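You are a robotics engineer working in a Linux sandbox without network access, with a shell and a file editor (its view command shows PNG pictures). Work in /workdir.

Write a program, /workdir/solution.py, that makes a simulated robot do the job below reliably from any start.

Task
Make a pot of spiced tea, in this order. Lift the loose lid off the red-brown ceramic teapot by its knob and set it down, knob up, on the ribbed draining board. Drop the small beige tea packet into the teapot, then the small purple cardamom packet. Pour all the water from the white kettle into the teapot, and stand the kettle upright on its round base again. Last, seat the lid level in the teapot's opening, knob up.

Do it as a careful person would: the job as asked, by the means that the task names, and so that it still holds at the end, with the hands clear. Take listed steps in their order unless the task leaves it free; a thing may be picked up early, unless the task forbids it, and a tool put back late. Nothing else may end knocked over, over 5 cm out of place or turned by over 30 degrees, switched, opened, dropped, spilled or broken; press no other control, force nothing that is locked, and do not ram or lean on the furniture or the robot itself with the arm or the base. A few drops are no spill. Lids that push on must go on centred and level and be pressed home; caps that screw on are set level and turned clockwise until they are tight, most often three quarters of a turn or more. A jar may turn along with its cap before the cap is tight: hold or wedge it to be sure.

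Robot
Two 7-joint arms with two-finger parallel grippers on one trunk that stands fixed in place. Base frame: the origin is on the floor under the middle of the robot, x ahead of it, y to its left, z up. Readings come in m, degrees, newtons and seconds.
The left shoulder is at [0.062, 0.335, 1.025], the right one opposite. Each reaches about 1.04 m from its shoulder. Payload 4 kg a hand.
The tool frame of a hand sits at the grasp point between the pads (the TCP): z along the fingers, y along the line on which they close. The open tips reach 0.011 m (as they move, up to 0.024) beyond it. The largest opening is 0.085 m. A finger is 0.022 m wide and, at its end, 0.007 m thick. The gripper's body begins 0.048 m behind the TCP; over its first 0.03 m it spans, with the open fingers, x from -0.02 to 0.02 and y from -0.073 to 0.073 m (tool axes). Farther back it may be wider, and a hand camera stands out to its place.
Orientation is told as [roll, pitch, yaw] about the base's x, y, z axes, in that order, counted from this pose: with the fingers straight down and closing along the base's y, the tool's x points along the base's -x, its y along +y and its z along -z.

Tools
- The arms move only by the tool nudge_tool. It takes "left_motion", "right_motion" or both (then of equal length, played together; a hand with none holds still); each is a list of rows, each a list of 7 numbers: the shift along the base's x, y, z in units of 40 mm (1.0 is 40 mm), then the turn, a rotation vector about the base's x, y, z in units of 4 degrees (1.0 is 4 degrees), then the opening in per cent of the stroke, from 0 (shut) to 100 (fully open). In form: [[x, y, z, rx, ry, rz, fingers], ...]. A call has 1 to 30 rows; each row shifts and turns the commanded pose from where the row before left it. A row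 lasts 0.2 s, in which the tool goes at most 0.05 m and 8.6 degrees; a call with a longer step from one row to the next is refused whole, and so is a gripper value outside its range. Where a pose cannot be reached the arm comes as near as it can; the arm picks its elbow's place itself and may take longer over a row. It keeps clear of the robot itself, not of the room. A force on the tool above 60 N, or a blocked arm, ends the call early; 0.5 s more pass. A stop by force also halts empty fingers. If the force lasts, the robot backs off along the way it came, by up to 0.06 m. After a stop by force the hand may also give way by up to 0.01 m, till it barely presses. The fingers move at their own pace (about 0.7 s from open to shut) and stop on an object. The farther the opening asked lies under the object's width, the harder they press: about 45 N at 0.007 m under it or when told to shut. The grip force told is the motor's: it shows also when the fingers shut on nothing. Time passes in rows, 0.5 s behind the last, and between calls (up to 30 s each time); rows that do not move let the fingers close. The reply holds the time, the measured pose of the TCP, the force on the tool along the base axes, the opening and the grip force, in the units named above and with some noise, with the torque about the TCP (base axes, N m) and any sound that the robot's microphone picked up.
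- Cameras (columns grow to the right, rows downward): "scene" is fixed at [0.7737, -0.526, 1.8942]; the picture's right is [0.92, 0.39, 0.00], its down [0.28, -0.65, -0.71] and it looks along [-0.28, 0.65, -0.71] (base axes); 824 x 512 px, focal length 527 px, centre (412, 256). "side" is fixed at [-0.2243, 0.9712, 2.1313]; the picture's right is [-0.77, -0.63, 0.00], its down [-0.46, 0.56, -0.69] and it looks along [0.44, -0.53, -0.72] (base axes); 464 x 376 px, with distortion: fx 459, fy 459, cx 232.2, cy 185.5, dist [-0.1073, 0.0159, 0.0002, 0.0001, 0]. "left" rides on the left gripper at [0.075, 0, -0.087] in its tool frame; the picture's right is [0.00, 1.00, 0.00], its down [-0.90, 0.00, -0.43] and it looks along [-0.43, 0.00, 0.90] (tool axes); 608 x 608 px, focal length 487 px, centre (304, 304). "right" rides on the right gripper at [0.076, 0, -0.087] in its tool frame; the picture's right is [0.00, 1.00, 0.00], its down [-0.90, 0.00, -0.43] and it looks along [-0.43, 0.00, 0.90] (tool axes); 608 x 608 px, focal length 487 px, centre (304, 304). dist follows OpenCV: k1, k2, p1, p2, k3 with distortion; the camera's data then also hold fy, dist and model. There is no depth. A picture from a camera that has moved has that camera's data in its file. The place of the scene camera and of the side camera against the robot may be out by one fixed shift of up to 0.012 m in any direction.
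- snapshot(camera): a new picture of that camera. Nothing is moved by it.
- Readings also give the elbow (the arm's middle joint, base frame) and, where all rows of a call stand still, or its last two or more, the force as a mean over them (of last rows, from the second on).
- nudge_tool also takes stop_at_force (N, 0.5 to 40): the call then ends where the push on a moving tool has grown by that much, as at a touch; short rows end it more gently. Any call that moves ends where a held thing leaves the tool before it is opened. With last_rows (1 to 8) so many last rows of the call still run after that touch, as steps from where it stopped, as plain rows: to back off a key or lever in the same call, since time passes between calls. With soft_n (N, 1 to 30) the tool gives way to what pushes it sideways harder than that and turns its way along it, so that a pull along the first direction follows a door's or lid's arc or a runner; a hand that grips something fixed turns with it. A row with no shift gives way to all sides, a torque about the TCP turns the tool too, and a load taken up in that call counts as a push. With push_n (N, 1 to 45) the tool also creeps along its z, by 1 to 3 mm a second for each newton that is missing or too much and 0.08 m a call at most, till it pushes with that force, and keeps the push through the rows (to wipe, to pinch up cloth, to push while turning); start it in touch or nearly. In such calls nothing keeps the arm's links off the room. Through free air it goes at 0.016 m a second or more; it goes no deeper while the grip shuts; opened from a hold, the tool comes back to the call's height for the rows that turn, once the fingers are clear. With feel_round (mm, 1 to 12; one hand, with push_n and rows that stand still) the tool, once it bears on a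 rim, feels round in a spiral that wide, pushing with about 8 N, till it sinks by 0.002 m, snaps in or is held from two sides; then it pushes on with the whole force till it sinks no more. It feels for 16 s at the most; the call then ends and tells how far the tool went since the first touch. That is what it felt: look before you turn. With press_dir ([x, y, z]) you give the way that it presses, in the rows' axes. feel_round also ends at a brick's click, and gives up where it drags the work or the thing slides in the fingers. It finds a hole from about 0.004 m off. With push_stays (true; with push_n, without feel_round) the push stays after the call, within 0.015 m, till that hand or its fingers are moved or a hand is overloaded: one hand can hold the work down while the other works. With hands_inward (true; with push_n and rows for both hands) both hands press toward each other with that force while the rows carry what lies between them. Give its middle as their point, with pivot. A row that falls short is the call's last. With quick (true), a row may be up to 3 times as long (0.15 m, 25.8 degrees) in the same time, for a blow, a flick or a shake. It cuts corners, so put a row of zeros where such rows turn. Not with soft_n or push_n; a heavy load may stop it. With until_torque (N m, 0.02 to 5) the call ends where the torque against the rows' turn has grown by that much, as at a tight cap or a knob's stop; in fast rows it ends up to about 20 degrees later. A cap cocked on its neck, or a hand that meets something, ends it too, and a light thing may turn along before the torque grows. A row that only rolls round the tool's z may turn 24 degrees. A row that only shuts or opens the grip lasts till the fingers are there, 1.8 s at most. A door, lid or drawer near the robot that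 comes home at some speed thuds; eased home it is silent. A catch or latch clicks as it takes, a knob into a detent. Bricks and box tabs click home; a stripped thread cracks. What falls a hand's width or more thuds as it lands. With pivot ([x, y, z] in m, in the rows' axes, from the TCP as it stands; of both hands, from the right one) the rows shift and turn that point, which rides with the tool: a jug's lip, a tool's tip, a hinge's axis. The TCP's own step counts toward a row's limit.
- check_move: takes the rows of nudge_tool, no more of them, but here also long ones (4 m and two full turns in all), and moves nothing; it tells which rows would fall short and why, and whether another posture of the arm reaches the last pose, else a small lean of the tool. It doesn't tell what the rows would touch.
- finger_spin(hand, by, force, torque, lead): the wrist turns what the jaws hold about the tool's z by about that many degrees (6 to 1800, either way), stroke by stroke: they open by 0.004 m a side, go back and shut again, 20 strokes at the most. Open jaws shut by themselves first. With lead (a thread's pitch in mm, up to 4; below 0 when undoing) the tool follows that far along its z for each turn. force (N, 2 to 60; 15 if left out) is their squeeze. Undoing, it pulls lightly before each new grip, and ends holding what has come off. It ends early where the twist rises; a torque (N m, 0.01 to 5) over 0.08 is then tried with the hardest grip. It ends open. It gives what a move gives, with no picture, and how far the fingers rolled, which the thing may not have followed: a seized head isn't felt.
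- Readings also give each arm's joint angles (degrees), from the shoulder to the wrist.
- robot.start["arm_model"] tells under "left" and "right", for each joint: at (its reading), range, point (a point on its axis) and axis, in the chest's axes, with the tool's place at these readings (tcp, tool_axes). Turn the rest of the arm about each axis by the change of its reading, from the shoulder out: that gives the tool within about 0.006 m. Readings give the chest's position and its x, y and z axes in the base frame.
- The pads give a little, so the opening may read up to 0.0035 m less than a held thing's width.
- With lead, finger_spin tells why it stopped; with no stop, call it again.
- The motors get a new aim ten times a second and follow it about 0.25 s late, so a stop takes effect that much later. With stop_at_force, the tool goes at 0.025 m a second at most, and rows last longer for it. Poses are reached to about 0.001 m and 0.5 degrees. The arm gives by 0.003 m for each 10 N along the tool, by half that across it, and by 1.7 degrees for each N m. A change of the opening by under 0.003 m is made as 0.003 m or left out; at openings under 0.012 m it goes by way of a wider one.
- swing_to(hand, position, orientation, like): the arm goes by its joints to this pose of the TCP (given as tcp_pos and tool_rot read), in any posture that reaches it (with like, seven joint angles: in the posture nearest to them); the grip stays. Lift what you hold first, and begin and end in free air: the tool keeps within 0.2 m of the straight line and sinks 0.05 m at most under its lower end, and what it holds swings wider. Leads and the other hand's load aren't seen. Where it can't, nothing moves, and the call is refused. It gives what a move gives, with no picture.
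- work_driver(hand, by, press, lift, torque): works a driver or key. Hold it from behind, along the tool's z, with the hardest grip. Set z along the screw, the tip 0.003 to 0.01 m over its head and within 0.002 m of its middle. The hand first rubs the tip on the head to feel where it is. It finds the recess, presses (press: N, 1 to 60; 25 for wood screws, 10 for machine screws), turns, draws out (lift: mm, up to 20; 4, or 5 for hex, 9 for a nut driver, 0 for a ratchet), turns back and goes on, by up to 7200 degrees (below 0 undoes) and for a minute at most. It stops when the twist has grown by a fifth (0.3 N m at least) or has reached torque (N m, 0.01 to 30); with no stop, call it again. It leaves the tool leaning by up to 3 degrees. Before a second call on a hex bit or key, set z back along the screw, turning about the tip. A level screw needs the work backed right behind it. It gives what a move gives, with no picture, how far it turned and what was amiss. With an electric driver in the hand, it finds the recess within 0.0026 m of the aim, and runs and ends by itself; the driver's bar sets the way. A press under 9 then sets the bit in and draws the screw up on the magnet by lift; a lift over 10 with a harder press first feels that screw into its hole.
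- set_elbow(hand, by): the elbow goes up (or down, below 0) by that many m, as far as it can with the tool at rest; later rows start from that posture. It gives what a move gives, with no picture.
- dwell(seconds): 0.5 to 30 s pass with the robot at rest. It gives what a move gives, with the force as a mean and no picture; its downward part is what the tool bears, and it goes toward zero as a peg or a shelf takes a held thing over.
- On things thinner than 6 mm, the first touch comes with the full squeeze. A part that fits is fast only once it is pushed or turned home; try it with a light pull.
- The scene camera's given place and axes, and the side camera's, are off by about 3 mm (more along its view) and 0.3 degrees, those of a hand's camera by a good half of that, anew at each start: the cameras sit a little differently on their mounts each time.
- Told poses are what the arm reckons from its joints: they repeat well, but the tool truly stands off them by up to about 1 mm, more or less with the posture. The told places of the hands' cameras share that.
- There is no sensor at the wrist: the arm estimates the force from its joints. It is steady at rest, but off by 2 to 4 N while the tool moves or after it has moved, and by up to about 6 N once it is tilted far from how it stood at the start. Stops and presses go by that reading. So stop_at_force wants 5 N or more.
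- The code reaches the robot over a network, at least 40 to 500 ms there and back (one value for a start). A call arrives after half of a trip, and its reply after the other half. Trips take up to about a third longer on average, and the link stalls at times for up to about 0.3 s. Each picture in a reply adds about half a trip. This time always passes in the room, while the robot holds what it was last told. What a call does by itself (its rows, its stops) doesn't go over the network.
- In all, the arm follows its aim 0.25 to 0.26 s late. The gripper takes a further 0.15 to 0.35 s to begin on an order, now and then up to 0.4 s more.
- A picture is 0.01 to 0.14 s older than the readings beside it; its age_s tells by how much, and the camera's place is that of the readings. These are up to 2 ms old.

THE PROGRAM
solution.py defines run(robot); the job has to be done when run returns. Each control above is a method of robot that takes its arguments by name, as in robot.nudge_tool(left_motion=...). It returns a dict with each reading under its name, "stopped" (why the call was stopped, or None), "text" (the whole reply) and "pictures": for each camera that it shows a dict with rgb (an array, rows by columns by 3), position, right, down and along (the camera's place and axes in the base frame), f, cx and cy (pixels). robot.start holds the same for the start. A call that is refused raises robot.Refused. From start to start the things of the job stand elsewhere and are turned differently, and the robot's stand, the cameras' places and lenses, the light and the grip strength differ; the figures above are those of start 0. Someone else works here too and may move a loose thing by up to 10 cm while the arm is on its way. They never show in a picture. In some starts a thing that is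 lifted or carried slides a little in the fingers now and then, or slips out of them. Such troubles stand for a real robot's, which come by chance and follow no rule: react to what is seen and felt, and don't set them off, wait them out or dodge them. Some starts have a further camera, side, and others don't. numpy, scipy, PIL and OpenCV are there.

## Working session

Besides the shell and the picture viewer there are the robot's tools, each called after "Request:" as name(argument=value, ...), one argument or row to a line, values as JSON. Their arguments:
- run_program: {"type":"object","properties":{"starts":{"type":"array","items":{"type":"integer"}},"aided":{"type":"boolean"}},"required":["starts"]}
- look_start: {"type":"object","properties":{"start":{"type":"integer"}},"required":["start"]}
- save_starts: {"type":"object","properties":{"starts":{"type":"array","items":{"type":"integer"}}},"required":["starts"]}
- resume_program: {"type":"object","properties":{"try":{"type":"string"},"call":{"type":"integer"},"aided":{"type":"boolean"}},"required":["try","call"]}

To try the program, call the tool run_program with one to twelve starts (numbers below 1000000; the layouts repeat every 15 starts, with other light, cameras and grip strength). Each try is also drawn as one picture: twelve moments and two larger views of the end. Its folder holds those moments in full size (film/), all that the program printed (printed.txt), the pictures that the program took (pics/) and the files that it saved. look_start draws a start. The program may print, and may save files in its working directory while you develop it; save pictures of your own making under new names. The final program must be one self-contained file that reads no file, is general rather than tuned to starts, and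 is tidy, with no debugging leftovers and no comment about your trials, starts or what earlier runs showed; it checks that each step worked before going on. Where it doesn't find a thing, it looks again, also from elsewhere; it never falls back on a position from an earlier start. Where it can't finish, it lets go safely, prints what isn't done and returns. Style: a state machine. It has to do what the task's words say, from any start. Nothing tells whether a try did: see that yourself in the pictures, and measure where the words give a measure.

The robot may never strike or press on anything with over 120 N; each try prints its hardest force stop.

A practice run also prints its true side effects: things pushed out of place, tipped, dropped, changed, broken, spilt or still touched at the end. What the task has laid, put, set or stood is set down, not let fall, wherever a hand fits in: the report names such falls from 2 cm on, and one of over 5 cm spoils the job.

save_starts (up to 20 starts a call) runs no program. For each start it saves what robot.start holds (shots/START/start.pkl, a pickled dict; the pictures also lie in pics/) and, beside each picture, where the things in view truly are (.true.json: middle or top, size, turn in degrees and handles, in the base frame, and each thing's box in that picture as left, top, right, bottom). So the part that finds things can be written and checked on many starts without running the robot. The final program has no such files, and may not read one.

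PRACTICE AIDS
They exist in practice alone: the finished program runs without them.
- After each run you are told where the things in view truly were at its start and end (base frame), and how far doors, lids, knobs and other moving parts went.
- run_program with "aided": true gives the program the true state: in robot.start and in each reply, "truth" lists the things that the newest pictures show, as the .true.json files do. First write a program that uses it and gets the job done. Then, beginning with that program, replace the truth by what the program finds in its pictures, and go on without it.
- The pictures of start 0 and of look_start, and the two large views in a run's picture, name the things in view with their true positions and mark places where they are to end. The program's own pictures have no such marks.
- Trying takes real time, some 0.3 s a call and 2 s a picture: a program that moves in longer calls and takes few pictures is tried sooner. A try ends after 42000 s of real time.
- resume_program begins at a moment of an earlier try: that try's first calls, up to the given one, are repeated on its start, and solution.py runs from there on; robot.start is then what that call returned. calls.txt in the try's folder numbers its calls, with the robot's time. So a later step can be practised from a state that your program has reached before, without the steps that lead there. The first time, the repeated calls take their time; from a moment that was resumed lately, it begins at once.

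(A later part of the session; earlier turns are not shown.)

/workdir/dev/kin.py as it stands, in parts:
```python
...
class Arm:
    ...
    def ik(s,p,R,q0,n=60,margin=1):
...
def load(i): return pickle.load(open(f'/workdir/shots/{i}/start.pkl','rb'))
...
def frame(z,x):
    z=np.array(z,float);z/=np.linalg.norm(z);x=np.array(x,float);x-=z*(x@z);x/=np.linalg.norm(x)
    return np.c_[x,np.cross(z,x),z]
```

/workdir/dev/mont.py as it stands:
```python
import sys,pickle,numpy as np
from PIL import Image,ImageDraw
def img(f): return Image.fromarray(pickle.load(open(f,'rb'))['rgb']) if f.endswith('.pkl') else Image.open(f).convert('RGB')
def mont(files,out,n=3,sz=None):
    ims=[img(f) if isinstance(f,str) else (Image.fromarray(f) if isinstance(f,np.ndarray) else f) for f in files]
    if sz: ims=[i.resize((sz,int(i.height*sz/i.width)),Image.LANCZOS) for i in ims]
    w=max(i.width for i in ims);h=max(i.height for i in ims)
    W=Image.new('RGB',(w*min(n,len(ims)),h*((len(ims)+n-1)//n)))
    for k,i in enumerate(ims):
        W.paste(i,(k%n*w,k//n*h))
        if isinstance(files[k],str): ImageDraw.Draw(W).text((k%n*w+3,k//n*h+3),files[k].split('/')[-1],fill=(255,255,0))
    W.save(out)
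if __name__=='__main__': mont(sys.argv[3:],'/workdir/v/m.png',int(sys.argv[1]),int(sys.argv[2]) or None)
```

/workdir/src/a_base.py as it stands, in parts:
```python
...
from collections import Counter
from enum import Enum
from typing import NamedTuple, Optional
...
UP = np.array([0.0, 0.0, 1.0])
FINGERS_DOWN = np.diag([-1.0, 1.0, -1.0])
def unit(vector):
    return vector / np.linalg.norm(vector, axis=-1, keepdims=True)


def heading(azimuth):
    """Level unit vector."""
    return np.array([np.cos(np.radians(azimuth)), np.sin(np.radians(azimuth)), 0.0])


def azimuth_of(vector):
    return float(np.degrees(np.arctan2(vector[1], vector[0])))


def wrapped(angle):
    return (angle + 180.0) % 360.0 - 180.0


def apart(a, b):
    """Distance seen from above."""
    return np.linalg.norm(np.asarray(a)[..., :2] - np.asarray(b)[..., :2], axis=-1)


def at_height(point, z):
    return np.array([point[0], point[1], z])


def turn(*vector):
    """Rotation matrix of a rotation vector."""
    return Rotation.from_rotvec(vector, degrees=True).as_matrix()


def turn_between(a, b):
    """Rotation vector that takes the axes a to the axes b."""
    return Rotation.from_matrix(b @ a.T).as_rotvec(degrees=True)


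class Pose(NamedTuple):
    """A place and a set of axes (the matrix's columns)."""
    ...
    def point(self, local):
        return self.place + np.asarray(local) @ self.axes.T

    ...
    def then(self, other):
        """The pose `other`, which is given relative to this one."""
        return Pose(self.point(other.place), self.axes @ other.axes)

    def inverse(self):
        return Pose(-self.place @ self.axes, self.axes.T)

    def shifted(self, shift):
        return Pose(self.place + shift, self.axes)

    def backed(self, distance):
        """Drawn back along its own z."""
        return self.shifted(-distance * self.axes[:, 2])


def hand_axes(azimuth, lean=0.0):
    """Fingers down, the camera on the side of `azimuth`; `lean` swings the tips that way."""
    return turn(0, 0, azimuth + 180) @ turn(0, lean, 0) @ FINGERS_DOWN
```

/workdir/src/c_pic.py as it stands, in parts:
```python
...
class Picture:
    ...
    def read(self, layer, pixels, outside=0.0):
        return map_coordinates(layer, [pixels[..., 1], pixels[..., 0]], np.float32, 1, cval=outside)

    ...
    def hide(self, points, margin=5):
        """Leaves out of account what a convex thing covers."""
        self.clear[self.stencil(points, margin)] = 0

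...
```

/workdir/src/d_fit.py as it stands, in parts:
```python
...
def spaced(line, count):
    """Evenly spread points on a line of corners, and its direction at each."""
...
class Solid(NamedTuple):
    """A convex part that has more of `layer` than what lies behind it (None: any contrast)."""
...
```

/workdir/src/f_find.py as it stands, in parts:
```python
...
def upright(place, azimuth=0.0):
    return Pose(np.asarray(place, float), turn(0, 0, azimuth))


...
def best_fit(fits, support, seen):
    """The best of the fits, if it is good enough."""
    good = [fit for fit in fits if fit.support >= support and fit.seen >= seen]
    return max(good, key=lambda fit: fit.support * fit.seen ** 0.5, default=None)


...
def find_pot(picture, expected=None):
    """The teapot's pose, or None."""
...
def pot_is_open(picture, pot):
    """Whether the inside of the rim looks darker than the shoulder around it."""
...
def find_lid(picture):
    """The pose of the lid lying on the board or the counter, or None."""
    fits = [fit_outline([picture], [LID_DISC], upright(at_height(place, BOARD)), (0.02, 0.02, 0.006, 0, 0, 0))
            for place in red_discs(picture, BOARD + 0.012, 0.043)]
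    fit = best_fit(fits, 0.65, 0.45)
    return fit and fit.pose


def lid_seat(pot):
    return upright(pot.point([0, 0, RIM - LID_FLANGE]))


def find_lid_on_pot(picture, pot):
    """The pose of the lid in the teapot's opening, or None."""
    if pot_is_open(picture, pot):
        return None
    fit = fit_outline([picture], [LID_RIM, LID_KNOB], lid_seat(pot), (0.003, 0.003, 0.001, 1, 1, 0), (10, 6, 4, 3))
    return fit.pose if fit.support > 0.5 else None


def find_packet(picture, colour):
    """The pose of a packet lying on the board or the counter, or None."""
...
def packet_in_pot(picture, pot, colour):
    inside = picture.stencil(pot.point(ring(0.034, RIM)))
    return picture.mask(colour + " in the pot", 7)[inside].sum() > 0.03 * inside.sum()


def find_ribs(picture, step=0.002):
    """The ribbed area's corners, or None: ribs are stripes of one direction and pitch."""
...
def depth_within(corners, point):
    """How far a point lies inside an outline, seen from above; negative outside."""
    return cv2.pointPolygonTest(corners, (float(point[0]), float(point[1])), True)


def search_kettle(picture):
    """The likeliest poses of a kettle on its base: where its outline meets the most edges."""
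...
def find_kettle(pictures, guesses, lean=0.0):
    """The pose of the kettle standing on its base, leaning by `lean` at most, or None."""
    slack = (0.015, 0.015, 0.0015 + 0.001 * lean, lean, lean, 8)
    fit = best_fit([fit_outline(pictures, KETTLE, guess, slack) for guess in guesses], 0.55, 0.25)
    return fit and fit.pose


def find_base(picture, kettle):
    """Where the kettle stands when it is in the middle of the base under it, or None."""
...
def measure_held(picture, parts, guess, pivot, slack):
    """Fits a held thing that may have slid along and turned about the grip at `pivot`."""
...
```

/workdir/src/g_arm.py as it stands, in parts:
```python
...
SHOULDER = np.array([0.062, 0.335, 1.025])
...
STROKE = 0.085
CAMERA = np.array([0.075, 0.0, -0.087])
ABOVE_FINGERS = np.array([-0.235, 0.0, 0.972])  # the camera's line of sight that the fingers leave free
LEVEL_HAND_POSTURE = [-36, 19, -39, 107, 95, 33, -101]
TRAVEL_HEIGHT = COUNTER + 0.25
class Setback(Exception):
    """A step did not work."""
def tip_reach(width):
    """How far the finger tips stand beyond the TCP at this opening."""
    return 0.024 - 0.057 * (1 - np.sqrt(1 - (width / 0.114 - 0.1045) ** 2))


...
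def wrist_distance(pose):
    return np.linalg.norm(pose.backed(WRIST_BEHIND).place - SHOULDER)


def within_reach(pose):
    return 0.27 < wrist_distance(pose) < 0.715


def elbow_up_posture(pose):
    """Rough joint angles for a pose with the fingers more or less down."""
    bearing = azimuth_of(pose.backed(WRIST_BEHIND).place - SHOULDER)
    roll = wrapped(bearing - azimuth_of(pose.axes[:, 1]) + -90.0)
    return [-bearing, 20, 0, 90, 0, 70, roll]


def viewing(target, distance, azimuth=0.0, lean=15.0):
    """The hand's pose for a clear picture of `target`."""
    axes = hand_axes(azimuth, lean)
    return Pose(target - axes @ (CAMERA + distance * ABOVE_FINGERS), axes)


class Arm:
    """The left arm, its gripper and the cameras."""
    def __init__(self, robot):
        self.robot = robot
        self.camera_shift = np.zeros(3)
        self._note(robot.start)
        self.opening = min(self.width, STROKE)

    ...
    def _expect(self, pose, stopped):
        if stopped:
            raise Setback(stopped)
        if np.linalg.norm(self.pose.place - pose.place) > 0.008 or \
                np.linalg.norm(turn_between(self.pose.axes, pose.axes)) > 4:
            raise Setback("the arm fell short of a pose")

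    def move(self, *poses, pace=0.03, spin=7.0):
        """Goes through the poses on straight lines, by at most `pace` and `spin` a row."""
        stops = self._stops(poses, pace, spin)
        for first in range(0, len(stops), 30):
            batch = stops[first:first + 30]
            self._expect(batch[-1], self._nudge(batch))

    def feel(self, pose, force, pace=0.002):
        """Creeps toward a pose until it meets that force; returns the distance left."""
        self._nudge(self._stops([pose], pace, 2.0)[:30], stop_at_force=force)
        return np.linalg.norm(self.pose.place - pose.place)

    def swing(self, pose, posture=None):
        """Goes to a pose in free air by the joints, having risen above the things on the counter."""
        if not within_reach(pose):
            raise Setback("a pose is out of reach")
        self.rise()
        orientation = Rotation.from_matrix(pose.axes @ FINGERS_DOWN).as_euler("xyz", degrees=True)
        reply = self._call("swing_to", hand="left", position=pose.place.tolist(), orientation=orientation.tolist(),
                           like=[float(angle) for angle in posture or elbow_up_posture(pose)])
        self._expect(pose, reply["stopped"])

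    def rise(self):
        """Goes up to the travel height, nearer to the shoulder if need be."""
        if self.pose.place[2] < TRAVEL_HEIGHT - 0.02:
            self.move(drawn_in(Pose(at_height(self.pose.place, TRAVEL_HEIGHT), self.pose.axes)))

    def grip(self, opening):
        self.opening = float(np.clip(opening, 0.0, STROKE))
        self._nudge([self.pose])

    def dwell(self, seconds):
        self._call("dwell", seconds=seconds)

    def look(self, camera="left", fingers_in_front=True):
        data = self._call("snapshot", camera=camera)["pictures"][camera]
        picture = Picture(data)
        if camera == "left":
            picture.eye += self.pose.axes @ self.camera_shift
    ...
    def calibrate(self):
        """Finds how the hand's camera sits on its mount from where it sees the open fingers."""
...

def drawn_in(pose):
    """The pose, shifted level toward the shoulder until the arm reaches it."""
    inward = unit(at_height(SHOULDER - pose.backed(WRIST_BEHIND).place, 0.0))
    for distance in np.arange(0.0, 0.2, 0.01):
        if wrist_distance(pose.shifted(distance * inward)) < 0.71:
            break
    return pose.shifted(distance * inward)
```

```bash
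cd /workdir; python3 - <<'E'
s=open('src/g_arm.py').read()
s=s.replace("roll = wrapped(bearing - azimuth_of(pose.axes[:, 1]) + -90.0)","roll = wrapped(bearing - azimuth_of(pose.axes[:, 1]) - 90.0)")
a=s.index('    def swing(self');b=s.index('    def grip(self')
s=s[:a]+'''    def rise(self):
        if self.pose.place[2] < TRAVEL_HEIGHT - 0.02:
            self.move(overhead(self.pose))

    def travel(self, pose, posture=None):
        """Rises above the things on the counter, swings over by the joints and comes down to the pose."""
        self.rise()
        high = overhead(pose)
        orientation = Rotation.from_matrix(high.axes @ FINGERS_DOWN).as_euler("xyz", degrees=True)
        reply = self._call("swing_to", hand="left", position=high.place.tolist(), orientation=orientation.tolist(),
                           like=[float(angle) for angle in posture or elbow_up_posture(high)])
        self._expect(high, reply["stopped"])
        if high.place[2] > pose.place[2]:
            self.move(drawn_in(pose))

'''+s[b:]
a=s.index('def drawn_in');d=s[a:];s=s[:a]
s=s.replace('def elbow_up_posture',d.rstrip()+'''


def overhead(pose):
    return drawn_in(Pose(at_height(pose.place, max(pose.place[2], TRAVEL_HEIGHT)), pose.axes))


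def elbow_up_posture''')
s=s.replace('''        self.camera_shift = np.zeros(3)
''','''        self.camera_shift = np.zeros(3)
        self.fixed_cameras = [name for name in ("scene", "side") if name in robot.start["pictures"]]
''')
open('src/g_arm.py','w').write(s)
E
cat > src/h_job.py <<'E'
# ---------------------------------------------------------------------------- grips and paths

LID_GRIP = Pose(np.array([0.0, 0.0, 0.0495]), hand_axes(0))
PACKET_LEAN = 25.0
HANDLE_GRIP = Pose(np.array([0.1227, 0.0, 0.142]), turn(0, -3, 0) @ hand_axes(90, 66)).backed(-0.005)

# Tilt of the kettle, height of its lip over the rim, and how far the lip stays short of the middle.
POUR_PATH = np.array([(15, 0.235, 0.040), (30, 0.170, 0.030), (45, 0.115, 0.020), (55, 0.080, 0.012),
                      (60, 0.068, 0.008), (70, 0.035, 0.006), (80, 0.013, 0.005), (90, 0.005, 0.005),
                      (108, 0.005, 0.005)])
DRY_TILT = 50.0

OVERVIEWS = {
    "counter": viewing(np.array([0.48, 0.42, COUNTER]), 0.48, 0, 35),
    "board": viewing(np.array([0.62, 0.08, COUNTER]), 0.51, 0, 38),
    "near board": viewing(np.array([0.42, 0.15, COUNTER]), 0.45, 0, 22),
    "far counter": viewing(np.array([0.55, 0.55, COUNTER]), 0.50, 35, 38),
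    "near counter": viewing(np.array([0.30, 0.45, COUNTER]), 0.42, 0, 12),
}
WALL_VIEWS = [viewing(np.array([0.48, 0.42, 1.33]) + 0.1 * hand_axes(azimuth, 72) @ ABOVE_FINGERS, 0.1, azimuth, 72)
              for azimuth in (40, 60, 20)]


def packet_grip(packet, level, azimuth):
    """The tool's pose on a packet, from the side nearest to `azimuth`, and the packet's width there."""
    short_side = azimuth_of(packet.axes[:, 0])
    quarters = round(wrapped(azimuth - short_side) / 90)
    azimuth, width = short_side + 90 * quarters, PACKET_SIDES[1 - quarters % 2]
    tips = at_height(packet.place, level + 0.0066) - 0.006 * heading(azimuth)
    return Pose(tips, hand_axes(azimuth, PACKET_LEAN)).backed(tip_reach(width)), width


def hand_flanks(width):
    """Points on the outer sides of the open hand, in the tool's frame."""
    flank = spaced(np.array([[0, width / 2 + 0.017, 0.02], [0, width / 2 + 0.025, -0.03], [0, 0.073, -0.05],
                             [-0.02, 0.073, -0.08], [-0.04, 0.03, -0.16]]), 16)[0]
    return np.vstack([flank, flank * (1, -1, 1)])


def pouring(pot, azimuth, tilt):
    """The kettle's pose when it is tilted toward `azimuth` with its lip over the teapot."""
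    height, short = (np.interp(tilt, POUR_PATH[:, 0], POUR_PATH[:, column]) for column in (1, 2))
    axes = turn(0, 0, azimuth + 180) @ turn(0, -tilt, 0)
    return Pose(pot.point([0, 0, RIM + height]) - short * heading(azimuth) - axes @ KETTLE_LIP, axes)


def pouring_side(pot):
    """The direction in which to pour: easy for the arm, and not over the teapot's spout."""
    def awkwardness(azimuth):
        distances = [wrist_distance(pouring(pot, azimuth, tilt).then(HANDLE_GRIP)) for tilt in POUR_PATH[:, 0]]
        off_spout = abs(wrapped(2 * (azimuth - azimuth_of(pot.axes[:, 0])))) / 2
        return abs(azimuth - 62) + 1.5 * max(0, 15 - off_spout) + 1000 * max(0, 0.30 - min(distances))
    return min(range(20, 95, 5), key=awkwardness)


def way_out(seat):
    """Poses that take the kettle from its base toward the robot, under the cupboard and past the toaster."""
    homeward = unit(at_height(-seat.place, 0.0))
    return [seat.shifted(out * homeward + up * UP) for out, up in ((0.0, 0.055), (0.13, 0.13), (0.24, 0.175))]


# ---------------------------------------------------------------------------- the job


class State(Enum):
    SURVEY = "look round"
    GRASP_LID = "take the lid by its knob"
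    PARK_LID = "set the lid on the draining board"
    GRASP_PACKET = "take a packet"
    DROP_PACKET = "drop the packet into the teapot"
    GRASP_KETTLE = "take the kettle"
    POUR = "pour the water"
    STAND_KETTLE = "stand the kettle on its base"
    SEAT_LID = "seat the lid in the teapot"
    WITHDRAW = "take the hand away"


# Where to go on from when a state loses the thing that it carries.
WHEN_LOST = {State.PARK_LID: State.GRASP_LID, State.SEAT_LID: State.GRASP_LID,
             State.DROP_PACKET: State.GRASP_PACKET,
             State.POUR: State.GRASP_KETTLE, State.STAND_KETTLE: State.GRASP_KETTLE}
GOALS = {"lid off": "the lid set down on the draining board", "beige": "the tea packet in the teapot",
         "purple": "the cardamom packet in the teapot", "water": "the water poured into the teapot",
         "kettle": "the kettle back on its base", "lid on": "the lid seated in the teapot"}
HELD_WIDTHS = {"lid": (0.014, 0.024), "beige": (0.044, 0.068), "purple": (0.044, 0.068), "kettle": (0.019, 0.034)}
SETBACKS_PER_STATE = 6


class Job:
    def __init__(self, robot):
        self.arm = Arm(robot)
        self.goals = list(GOALS)
        self.known = {}          # where each thing was last seen
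        self.held = None         # the name of the thing in the hand
        self.hold = None         # its pose in the tool's frame
        self.seat = None         # the kettle's pose in the middle of its base
        self.handle_bias = None  # takes a measured hold of the kettle to the true one
        self.camera_errors = {}  # how far off each fixed camera sees the teapot

    def run(self):
        state, setbacks = State.SURVEY, Counter()
        while state:
            try:
                state = getattr(self, state.name.lower())()
            except Setback as setback:
                print(f"Setback while trying to {state.value}: {setback}")
                setbacks[state] += 1
                if setbacks[state] > SETBACKS_PER_STATE:
                    self.give_up()
                    break
                state = self.recover(state)
        print("Not done: " + "; ".join(GOALS[goal] for goal in self.goals) if self.goals else "The tea is made.")

    # ---- seeing

    def see(self, name, picture):
        """Looks for a thing in a picture."""
        if name == "ribs":
            return find_ribs(picture)
        if name in ("beige", "purple"):
            return find_packet(picture, name)
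        pot = find_pot(picture, self.known.get("teapot"))
        if name == "teapot":
            return pot
        if pot is None or pot_is_open(picture, pot):
            return find_lid(picture)
        return find_lid_on_pot(picture, pot) or find_lid(picture) or lid_seat(pot)

    def look(self):
        """A picture from the hand, in which a held thing is measured and then left out."""
        picture = self.arm.look()
        if self.held:
            self.check_grip()
            part = LID_DISC if self.held == "lid" else Solid(PACKET, self.held)
            slack = (0.003, 0.002, 0.005, 3, 3, 0) if self.held == "lid" else (0.005, 0.005, 0.004, 6, 6, 6)
            fit = measure_held(picture, [part], self.arm.pose.then(self.hold), self.arm.pose.place, slack)
            if fit.support > 0.6:
                self.hold = self.arm.pose.inverse().then(fit.pose)
            picture.hide(self.arm.pose.then(self.hold).point(part.points), 8)
        return picture

    def locate(self, name):
        """Where a thing is: where it was last seen, else where a search finds it."""
        if self.known.get(name) is None:
            self.known[name] = self.search(name)
        return self.known[name]

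    def search(self, name):
        first = "counter" if name == "teapot" or (name == "lid" and "lid off" in self.goals) else "board"
        for view in sorted(OVERVIEWS, key=lambda view: view != first):
            self.arm.travel(OVERVIEWS[view])
            found = self.see(name, self.look())
            if found is not None:
                return found
        for camera in self.arm.fixed_cameras:
            found = self.see(name, self.arm.look(camera))
            if found is not None:
                return found
        raise Setback(f"found no {name} anywhere")

    def confirm(self, name, picture, tolerance):
        """Takes a thing's place from a new picture; it has to be about where it was."""
        before, now = self.known[name], self.see(name, picture)
        self.known[name] = now
        if now is None:
            raise Setback(f"{name}: not where it was")
        if apart(before.place, now.place) > tolerance:
            raise Setback(f"{name}: moved by {apart(before.place, now.place):.3f} m")
        return now

    def look_at_pot(self):
        """Looks into the teapot with an empty hand, and notes how the fixed cameras see it."""
        self.arm.travel(viewing(self.locate("teapot").point([0, 0, RIM]), 0.24, -90))
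        picture = self.look()
        pot = self.confirm("teapot", picture, 0.05)
        for camera in self.arm.fixed_cameras:
            seen = find_pot(self.arm.look(camera), pot)
            if seen is not None and apart(seen.place, pot.place) < 0.035:
                self.camera_errors[camera] = seen.place - pot.place
        return picture

    def pot_from_afar(self):
        """The teapot's pose by a fixed camera while the kettle is in the hand, or None if it is hidden."""
        pot = self.known["teapot"]
        for camera, error in self.camera_errors.items():
            picture = self.arm.look(camera)
            picture.hide(self.arm.pose.then(self.hold).point(KETTLE_BODY.points + error))
            seen = find_pot(picture, pot.shifted(error))
            if seen is not None:
                return seen.shifted(-error)
        return None

    def measure_kettle(self):
        """Finds from its handle how the kettle hangs in the hand."""
        self.check_grip()
        picture = self.arm.look(fingers_in_front=False)
        handle = KETTLE_HANDLE._replace(count=120)
        guess = self.arm.pose.then(self.hold)
        fits = [measure_held(picture, [handle], guess.shifted(slide * UP), self.arm.pose.place,
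                             (0.0015, 0.004, 0.006, 3, 4, 4)) for slide in (0.0, -0.007, 0.007)]
        fit = best_fit(fits, 0.5, 0.3)
        if fit is not None:
            measured = self.arm.pose.inverse().then(fit.pose)
            self.handle_bias = self.handle_bias or measured.inverse().then(self.hold)
            self.hold = measured.then(self.handle_bias)

    # ---- handling

    def holding(self):
        low, high = HELD_WIDTHS.get(self.held, (0.0, 0.0))
        return low < self.arm.width < high and self.arm.grip_force > 2.0

    def check_grip(self):
        if not self.holding():
            raise Setback(f"{self.held}: not in the fingers")

    def take(self, name, grip, opening):
        """Goes the last way to `grip` and closes on the thing."""
        if self.arm.feel(grip, 20, pace=0.005) > 0.004 and self.arm.feel(grip, 20) > 0.004:
            raise Setback(f"{name}: something is in the way of the fingers")
        self.arm.grip(opening)
        self.held, self.hold = name, self.arm.pose.inverse().then(self.known.pop(name))
        self.check_grip()

    def tool_for(self, pose):
        """The tool's pose that brings the held thing to `pose`."""
        return pose.then(self.hold.inverse())

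    def lower_onto(self, pose, force):
        """Lowers the held thing until it bears; returns whether that is as low as `pose`."""
        self.arm.move(self.tool_for(pose.shifted(0.014 * UP)), pace=0.012)
        goal = self.tool_for(pose.shifted(-0.004 * UP))
        bears_low = self.arm.feel(goal, force) < 0.0065 or self.arm.feel(goal, force) < 0.009
        self.check_grip()
        return bears_low

    def release(self, opening):
        self.arm.grip(opening)
        self.held = None

    def clutter(self, but=None):
        """Points on the loose things whose places are known."""
        shapes = {"teapot": np.vstack([POT_BODY.points, POT_SPOUT, POT_HANDLE, POT_SPOUT * (-1, 1, 1)]),
                  "lid": np.vstack([LID_DISC.points, LID_KNOB.points]), "beige": PACKET, "purple": PACKET}
        return np.vstack([np.zeros(3)] + [self.known[name].point(points) for name, points in shapes.items()
                                          if name != but and self.known.get(name) is not None])

    def free_spot(self):
        """A place well within the ribs, in easy reach and clear of the other things."""
        ribs, clutter = self.locate("ribs"), self.clutter()
        low, high = ribs.min(axis=0)[0], ribs.max(axis=0)[0]

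        def merit(spot):
            room, depth = apart(clutter, spot).min(), depth_within(ribs, spot)
            return (min(room, 0.11) + 3 * min(room, 0.06) + 3 * min(depth, 0.06) + 0.2 * depth
                    - 0.05 * apart(spot, SHOULDER) - 2 * max(0, apart(spot, SHOULDER) - 0.58))
        return max(box(np.arange(low[0], high[0], 0.01), np.arange(low[1], high[1], 0.01), [BOARD]), key=merit)

    def packet_side(self, name):
        """The azimuth from which the hand has the most room at a packet."""
        packet, ribs, clutter = self.known[name], self.locate("ribs"), self.clutter(but=name)

        def crowding(azimuth):
            grip, width = packet_grip(packet, BOARD, azimuth)
            flanks = grip.point(hand_flanks(width))
            room = np.linalg.norm(flanks[:, None] - clutter, axis=2).min()
            overhang = np.mean([max(0.0, -depth_within(ribs, point)) for point in flanks])
            roll = abs(elbow_up_posture(grip)[6])
            return ((not within_reach(grip)) + (not within_reach(grip.backed(0.05))) + (roll > 150)
                    + 10 * max(0.0, 0.025 - room) + overhang + 1e-4 * roll)
        return min(azimuth_of(packet.axes[:, 0]) + np.arange(0, 360, 90), key=crowding)

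    def level_under(self, packet):
        off_board = depth_within(self.known["ribs"], packet.place) < -0.045
        return COUNTER if off_board and packet.place[2] - PACKET_THICKNESS / 2 < BOARD - 0.0045 else BOARD

    # ---- the states

    def survey(self):
        self.arm.grip(STROKE)
        calibrated = False
        for view, names in (("board", ("ribs", "beige", "purple")), ("counter", ("teapot", "lid"))):
            self.arm.travel(OVERVIEWS[view])
            calibrated = calibrated or self.arm.calibrate()
            picture = self.look()
            self.known.update({name: self.see(name, picture) for name in names})
        for name in ("ribs", "beige", "purple", "teapot"):
            self.locate(name)
        return State.GRASP_LID

    def grasp_lid(self):
        lid = upright(self.locate("lid").place)
        self.arm.grip(0.05)
        self.arm.travel(lid.then(LID_GRIP).backed(0.10))
        lid = upright(self.confirm("lid", self.look(), 0.03).place)
        self.arm.move(drawn_in(lid.then(LID_GRIP).backed(0.035)))
        lid = self.known["lid"] = upright(self.confirm("lid", self.look(), 0.008).place)
        self.take("lid", lid.then(LID_GRIP), 0.0)
        self.arm.move(drawn_in(self.arm.pose.backed(0.04)), pace=0.015)
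        self.look()
        return State.PARK_LID if "lid off" in self.goals else State.SEAT_LID

    def park_lid(self):
        carry_height = COUNTER + RIM + 0.03
        spot = self.free_spot()
        self.arm.move(*(drawn_in(self.tool_for(upright(at_height(place, carry_height))))
                        for place in (self.arm.pose.place, spot - 0.05 * heading(0))))
        picture = self.look()
        for name in ("beige", "purple"):
            self.known[name] = self.see(name, picture) or self.known.get(name)
        spot = self.free_spot()
        self.arm.move(self.tool_for(upright(spot + 0.04 * UP)))
        self.look()
        if not self.lower_onto(upright(spot), 8):
            self.known["beige"] = self.known["purple"] = None
            raise Setback("something lies under the lid")
        self.known["lid"] = self.arm.pose.then(self.hold)
        self.release(0.05)
        self.arm.move(drawn_in(self.arm.pose.backed(0.10)))
        lid = self.confirm("lid", self.look(), 0.12)
        if depth_within(self.known["ribs"], lid.place) < 0.0:
            raise Setback("the lid is not on the ribs")
        self.goals.remove("lid off")
        return State.GRASP_PACKET

    def grasp_packet(self):
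        name = self.goals[0]
        packet = self.locate(name)
        side = self.packet_side(name)
        grip, width = packet_grip(packet, BOARD, side)
        self.arm.grip(width + 0.02)
        self.arm.travel(grip.backed(0.11).shifted(0.05 * UP))
        grip, _ = packet_grip(self.confirm(name, self.look(), 0.02), BOARD, side)
        self.arm.move(drawn_in(grip.backed(0.045)))
        packet = self.confirm(name, self.look(), 0.008)
        grip, seen_width = packet_grip(packet, self.level_under(packet), side)
        if seen_width != width:
            raise Setback(f"{name}: turned")
        self.take(name, grip, width - 0.003)
        self.arm.move(drawn_in(grip.backed(0.06)), pace=0.02)
        self.look()
        return State.DROP_PACKET

    def drop_packet(self):
        name = self.held
        mouth = self.locate("teapot").point([0, 0, RIM])
        self.arm.travel(Pose(mouth + 0.145 * UP + 0.03 * heading(90), hand_axes(-90)))
        mouth = self.confirm("teapot", self.look(), 0.03).point([0, 0, RIM])
        axes = hand_axes(-90, -45)

        def dipped(depth):
            corners = self.hold.point(PACKET) @ axes.T
            middle = (corners.min(axis=0) + corners.max(axis=0)) / 2
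            return Pose(mouth - at_height(middle, corners[:, 2].min() + depth), axes)
        self.arm.move(dipped(-0.03))
        self.look()
        if self.arm.feel(dipped(0.012), 8, pace=0.005) > 0.006 and self.arm.feel(dipped(0.012), 8) > 0.006:
            raise Setback("the packet does not go into the opening")
        self.check_grip()
        self.release(self.arm.width + 0.015)
        self.arm.move(self.arm.pose.shifted(0.05 * UP))
        return self.check_packet(name)

    def check_packet(self, name):
        for _ in range(3):
            with suppress(Setback):
                if packet_in_pot(self.look_at_pot(), self.known["teapot"], name):
                    break
                self.known[name] = self.search(name)
                return State.GRASP_PACKET
        self.goals.remove(name)
        return State.GRASP_PACKET if "purple" in self.goals else State.GRASP_KETTLE

    def look_at_kettle(self):
        for view in WALL_VIEWS:
            self.arm.travel(view, LEVEL_HAND_POSTURE)
            picture = self.look()
            kettle = self.seat and find_kettle([picture], [self.seat], lean=3)
            kettle = kettle or find_kettle([picture], search_kettle(picture), lean=3 if self.seat else 0)
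            if kettle is not None:
                self.seat = find_base(picture, kettle) or self.seat or kettle
                return kettle
        raise Setback("found no kettle")

    def grasp_kettle(self):
        self.arm.grip(0.047)
        kettle = self.look_at_kettle()
        self.arm.travel(kettle.then(HANDLE_GRIP).backed(0.10), LEVEL_HAND_POSTURE)
        self.known["kettle"] = near = find_kettle([self.look()], [kettle])
        if near is None or apart(near.place, kettle.place) > 0.012:
            raise Setback("the kettle is not where it was")
        grip = near.then(HANDLE_GRIP)
        self.arm.move(grip.backed(0.04), pace=0.02)
        self.take("kettle", grip, 0.0)
        self.hold, self.handle_bias = HANDLE_GRIP.inverse(), None
        self.measure_kettle()
        self.arm.move(grip.shifted(0.05 * UP), pace=0.008)
        self.measure_kettle()
        return State.POUR if "water" in self.goals else State.STAND_KETTLE

    def pour(self):
        self.carry_kettle(way_out(self.seat)[1:])
        self.measure_kettle()
        hanging = self.hold
        slide = hanging.inverse().place[2] - HANDLE_GRIP.place[2]
        square = HANDLE_GRIP.shifted(slide * UP).inverse()
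        pot = self.known["teapot"]
        seen = self.pot_from_afar()
        side = pouring_side(pot)

        def tilt_through(tilts, **speed):
            self.arm.move(*(pouring(pot, side, tilt).then((hanging if tilt < 35 else square).inverse())
                            for tilt in tilts), **speed)
            self.check_grip()
        tilt_through((15,), pace=0.025, spin=4)
        seen = self.pot_from_afar()
        tilt_through((30, 45, DRY_TILT), pace=0.025, spin=4)
        seen = self.pot_from_afar()
        if POURS:
            tilt_through((55, 60), spin=1.5)
            tilt_through(np.arange(63, 109, 3), spin=0.61)
            self.arm.dwell(3.0)
            tilt_through(np.arange(100, 55, -10), spin=2.5)
        self.goals.remove("water")
        tilt_through((45, 30, 15), pace=0.025, spin=4)
        self.carry_kettle(way_out(self.seat)[:0:-1])
        return State.STAND_KETTLE

    def carry_kettle(self, poses):
        self.arm.move(*map(self.tool_for, poses), pace=0.025, spin=4)
        self.check_grip()

    def stand_kettle(self):
        for height in (0.05, 0.025):
            self.measure_kettle()
            self.carry_kettle([self.seat.shifted(height * UP)])
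        self.measure_kettle()
        self.lower_onto(self.seat, 15)
        self.release(0.047)
        self.arm.move(self.arm.pose.backed(0.10), pace=0.02)
        kettle = self.look_at_kettle()
        if apart(kettle.place, self.seat.place) > 0.009 or kettle.axes[2, 2] < np.cos(np.radians(2.5)):
            raise Setback("the kettle does not stand level in the middle of its base")
        if "water" in self.goals:
            return State.GRASP_KETTLE
        self.goals.remove("kettle")
        return State.GRASP_LID

    def seat_lid(self):
        hover = lid_seat(self.locate("teapot")).shifted(0.085 * UP - 0.045 * heading(0))
        self.arm.move(drawn_in(self.tool_for(upright(at_height(self.arm.pose.place, hover.place[2])))),
                      self.tool_for(hover))
        seat = lid_seat(self.confirm("teapot", self.look(), 0.025))
        self.arm.move(self.tool_for(seat.shifted(0.03 * UP)), pace=0.02)
        if not self.lower_onto(seat, 8):
            raise Setback("the lid does not go into the opening")
        self.known["lid"] = seat
        self.release(0.05)
        self.arm.move(self.arm.pose.backed(0.10))
        picture = self.look()
        pot = self.confirm("teapot", picture, 0.12)
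        lid = find_lid_on_pot(picture, pot)
        if lid is None or apart(lid.place, pot.place) > 0.006:
            raise Setback("the lid is not seated")
        self.goals.remove("lid on")
        return State.WITHDRAW

    def withdraw(self):
        self.arm.grip(STROKE)
        self.arm.travel(OVERVIEWS["near counter"])

    # ---- trouble

    def recover(self, state):
        """Gets the hand into free air and tells the state to go on with."""
        with suppress(Setback):
            self.arm.dwell(0.5)
            if self.holding():
                self.arm.move(drawn_in(self.arm.pose.shifted(0.03 * UP)), pace=0.015)
            else:
                self.release(max(self.arm.opening, 0.047))
                self.arm.move(drawn_in(self.arm.pose.backed(0.08)), pace=0.02)
        if self.holding():
            return {State.GRASP_LID: State.PARK_LID if "lid off" in self.goals else State.SEAT_LID,
                    State.GRASP_PACKET: State.DROP_PACKET, State.GRASP_KETTLE: State.STAND_KETTLE}.get(state, state)
        return WHEN_LOST.get(state, state)

    def give_up(self):
        pass


def run(robot):
    Job(robot).run()
E
sed -i 's/^from enum import Enum/from contextlib import suppress\nfrom enum import Enum/' src/a_base.py
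cat > dev/hook.py <<'E'


# ---- development hook
import pickle as _pickle, builtins as _b, time as _time
POURS = __POURS__
_LOG = open('log.txt', 'w'); _TR = {}; _S = {'n': 0, 'state': '', 'job': None, 't': 0, 'bad': 0}
np.set_printoptions(precision=1, suppress=True, linewidth=200)
def print(*a):
    _b.print(f"{_S['t']:6.1f}", *a, file=_LOG, flush=True)
    if a and str(a[0])[:3] in ('Set', 'Not', 'The', '!! '): _b.print(_S['t'], *a, flush=True)
_NAMES = {'teapot': 'teapot', 'teapot lid': 'lid', 'assam packet': 'beige', 'cardamom packet': 'purple', 'kettle': 'kettle', 'kettle base': 'base'}
def _origin(n, t):
    c = np.array(t['centre'])
    if n == 'teapot': return at_height(c + .0038 * heading(t['yaw']), t['foot_top_z'][0])
    if n == 'lid': return c - .02 * UP
    if n == 'kettle': return c - turn(0, 0, t['yaw']) @ [.032, 0, .098]
    return c
_call0 = Arm._call
def _call(self, control, **kw):
    r = _call0(self, control, **kw); _S['t'] = r['time_s']; j = _S['job']
    if r['stopped']: print('   stop', control, r['stopped'][:90], 'F', r['left_contact_force'], 'p', r['left_tcp_pos'], 'w', r['left_width'])
    if 'heard' in r['text'] or 'sound' in r['text'].lower(): print('   sound', [l for l in r['text'].split('\n') if 'heard' in l or 'sound' in l.lower()], [k for k in r if 'sound' in k or 'hear' in k])
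    if control == 'swing_to': print('   swing', r['left_tcp_pos'], np.round(r['left_joint angles']))
    if control == 'snapshot':
        _S['seen'] = []
        for t in r.get('truth', []):
            n = _NAMES.get(t['name']); o = _TR.get(t['name']); _TR[t['name']] = t
            if n: _S['seen'].append(n)
            if n and o and n != j.held and _S.get('lastheld_' + n) is None:
                d = np.linalg.norm(np.array(o['centre']) - t['centre'])
                if d > .004: print('!! moved' if d > .012 else '   moved', n, o['centre'], o['yaw'], '->', t['centre'], t['yaw'], 'tilt', t['tilt'], 'in', _S['state'])
            if n: _S['lastheld_' + n] = True if n == j.held else None
        _S['n'] += 1; cam = kw['camera']
        _pickle.dump(dict(r['pictures'][cam], truth=dict(_TR), p=self.pose.place, R=self.pose.axes, w=self.width, shift=self.camera_shift, held=j.held, hold=j.hold and tuple(j.hold)), open(f"{_S['n']:03d}_{_S['state']}_{cam}.pkl", 'wb'))
    if j.held: _S['lastheld_' + j.held] = True
    return r
Arm._call = _call
def _truth(name):
    for k, n in _NAMES.items():
        if n == name and k in _TR: return _TR[k]
def _err(name, pose):
    t = _truth(name)
    if pose is None: return 'NONE'
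    if t is None: return f'{pose.place*1000}'
    return f"{(pose.place - _origin(name, t)) * 1000}{'' if name in _S.get('seen', []) else '(stale)'}"
def _wrap(name, after):
    f = getattr(Job, name)
    def g(self, *a, **k):
        r = f(self, *a, **k); after(self, r, *a); return r
    setattr(Job, name, g)
_wrap('see', lambda s, r, name, p: print(f"   #{_S['n']} see", name, ('NONE' if r is None else 'ok') if name == 'ribs' else _err(name, r)))
_wrap('look', lambda s, r: s.held and print(f"   #{_S['n']} held", s.held, s.hold.place * 1000, 'err', _err(s.held, s.arm.pose.then(s.hold)), 'w', s.arm.width, s.arm.grip_force))
_wrap('pot_from_afar', lambda s, r: print(f"   #{_S['n']} afar", _err('teapot', r), list(s.camera_errors)))
_wrap('look_at_kettle', lambda s, r: print(f"   #{_S['n']} kettle", _err('kettle', r), turn_between(np.eye(3), r.axes), 'seat', (s.seat.place - (np.array(_truth('base')['centre']) if _truth('base') else 0))[:2] * 1000, 'true tilt', (_truth('kettle') or {}).get('tilt')))
_wrap('measure_kettle', lambda s, r: print(f"   #{_S['n']} hang", (s.hold.inverse().place - HANDLE_GRIP.place) * 1000, turn_between(np.eye(3), HANDLE_GRIP.then(s.hold).axes), 'w', s.arm.width, s.arm.grip_force, 'centre err', _truth('kettle') and 'kettle' in _S['seen'] and (s.arm.pose.then(s.hold).point([.032, 0, .098]) - _truth('kettle')['centre']) * 1000))
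_wrap('lower_onto', lambda s, r, pose, f: print('   lowered', r, (s.arm.pose.then(s.hold).place - pose.place) * 1000))
_wrap('packet_side', lambda s, r, n: print('   side', r))
for _st in State:
    def _mk(st):
        f = getattr(Job, st.name.lower())
        def g(self):
            _S['state'] = st.name.lower(); print(st.name); return f(self)
        setattr(Job, st.name.lower(), g)
    _mk(_st)
_side0 = pouring_side
def pouring_side(pot):
    r = _side0(pot); print('   pour side', r, 'pot', pot.place * 1000, azimuth_of(pot.axes[:, 0])); return r
def run(robot):
    j = _S['job'] = Job(robot)
    for t in robot.start.get('truth', []): _TR[t['name']] = t
    j.run(); print('   shift', j.arm.camera_shift * 1000, 'cpu', _time.process_time())
E
cat > mk.sh <<'E'
#!/bin/bash
# mk.sh final | dry | wet
cd /workdir; cat src/[a-z]_*.py > solution.py
case $1 in dry) sed 's/__POURS__/False/' dev/hook.py >> solution.py;; wet) sed 's/__POURS__/True/' dev/hook.py >> solution.py;; esac
python3 -m py_compile solution.py
E
chmod +x mk.sh; ./mk.sh dry; python3 - <<'E'
exec(open('/workdir/dev/lib.py').read())
np.set_printoptions(precision=3)
for k,v in OVERVIEWS.items(): print(k,v.place,v.point(CAMERA),round(wrist_distance(v),3))
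for v in WALL_VIEWS: print(v.place,v.point(CAMERA),round(wrist_distance(v),3))
import kin
A=kin.Arm(kin.load(0))
for px,py in((.32,.31),(.32,.36),(.32,.45),(.32,.55),(.4,.36),(.5,.31),(.5,.55),(.25,.35),(.25,.5),(.6,.5)):
    pot=upright([px,py,COUNTER],0);o=[]
    for psi in range(20,95,10):
        seat=upright([.674+(.1 if px>.45 else 0),.651,.926],-60);q=np.array(LEVEL_HAND_POSTURE,float);worst=0;wd=9;mar=99
        P=[seat]+way_out(seat)+[pouring(pot,psi,t) for t in POUR_PATH[:,0]]
        for a,b in zip(P,P[1:]):
            a,b=a.then(HANDLE_GRIP),b.then(HANDLE_GRIP);r=turn_between(a.axes,b.axes)
            for s in np.linspace(0,1,7)[1:]:
                p=Pose(a.place+s*(b.place-a.place),turn(*s*r)@a.axes);q,e=A.ik(p.place,p.axes,q);worst=max(worst,e);wd=min(wd,wrist_distance(p));mar=min(mar,(A.rng[:,1]-q).min(),(q-A.rng[:,0]).min())
        o.append(f"{psi}:{'X' if worst>1e-3 else ''}{wd:.2f}/{mar:.0f}")
    print(px,py,pouring_side(pot),*o)
E
```

```text
counter [0.293 0.42  1.243] [0.305 0.42  1.357] 0.481
board [0.404 0.08  1.26 ] [0.409 0.08  1.374] 0.563
near board [0.317 0.15  1.246] [0.354 0.15  1.355] 0.558
far counter [0.376 0.428 1.251] [0.381 0.431 1.365] 0.495
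near counter [0.256 0.45  1.229] [0.312 0.45  1.33 ] 0.535
[0.526 0.458 1.232] [0.48 0.42 1.33] 0.391
[0.51  0.472 1.232] [0.48 0.42 1.33] 0.442
[0.536 0.44  1.232] [0.48 0.42 1.33] 0.361
0.32 0.31 45 20:0.37/23 30:0.35/19 40:0.32/13 50:0.29/9 60:0.27/4 70:X0.24/1 80:X0.22/1 90:X0.20/2
0.32 0.36 60 20:0.37/24 30:0.37/23 40:0.35/19 50:0.32/14 60:0.30/9 70:0.27/4 80:X0.25/1 90:X0.23/1
0.32 0.45 60 20:0.38/22 30:0.37/23 40:0.37/23 50:0.37/22 60:0.35/19 70:0.32/14 80:0.29/9 90:0.27/4
0.32 0.55 60 20:0.38/4 30:0.38/14 40:0.37/24 50:0.37/23 60:0.37/22 70:0.36/22 80:0.35/19 90:0.32/14
0.4 0.36 60 20:0.38/25 30:0.38/24 40:0.36/21 50:0.33/16 60:0.31/12 70:0.28/7 80:0.26/2 90:X0.23/1
0.5 0.31 60 20:0.41/29 30:0.39/27 40:0.37/23 50:0.35/19 60:0.33/16 70:0.31/11 80:0.29/7 90:0.26/3
0.5 0.55 60 20:X0.43/1 30:0.42/3 40:0.41/17 50:0.41/30 60:0.40/28 70:0.39/26 80:0.37/24 90:0.36/21
0.25 0.35 55 20:0.37/23 30:0.36/21 40:0.33/17 50:0.31/12 60:0.29/8 70:0.27/5 80:0.25/2 90:X0.24/1
0.25 0.5 60 20:0.38/8 30:0.37/18 40:0.37/23 50:0.37/22 60:0.36/22 70:0.36/22 80:0.34/17 90:0.31/12
0.6 0.5 60 20:X0.44/1 30:0.43/1 40:0.43/16 50:0.43/30 60:0.42/33 70:0.41/1 80:0.41/4 90:0.39/19
```

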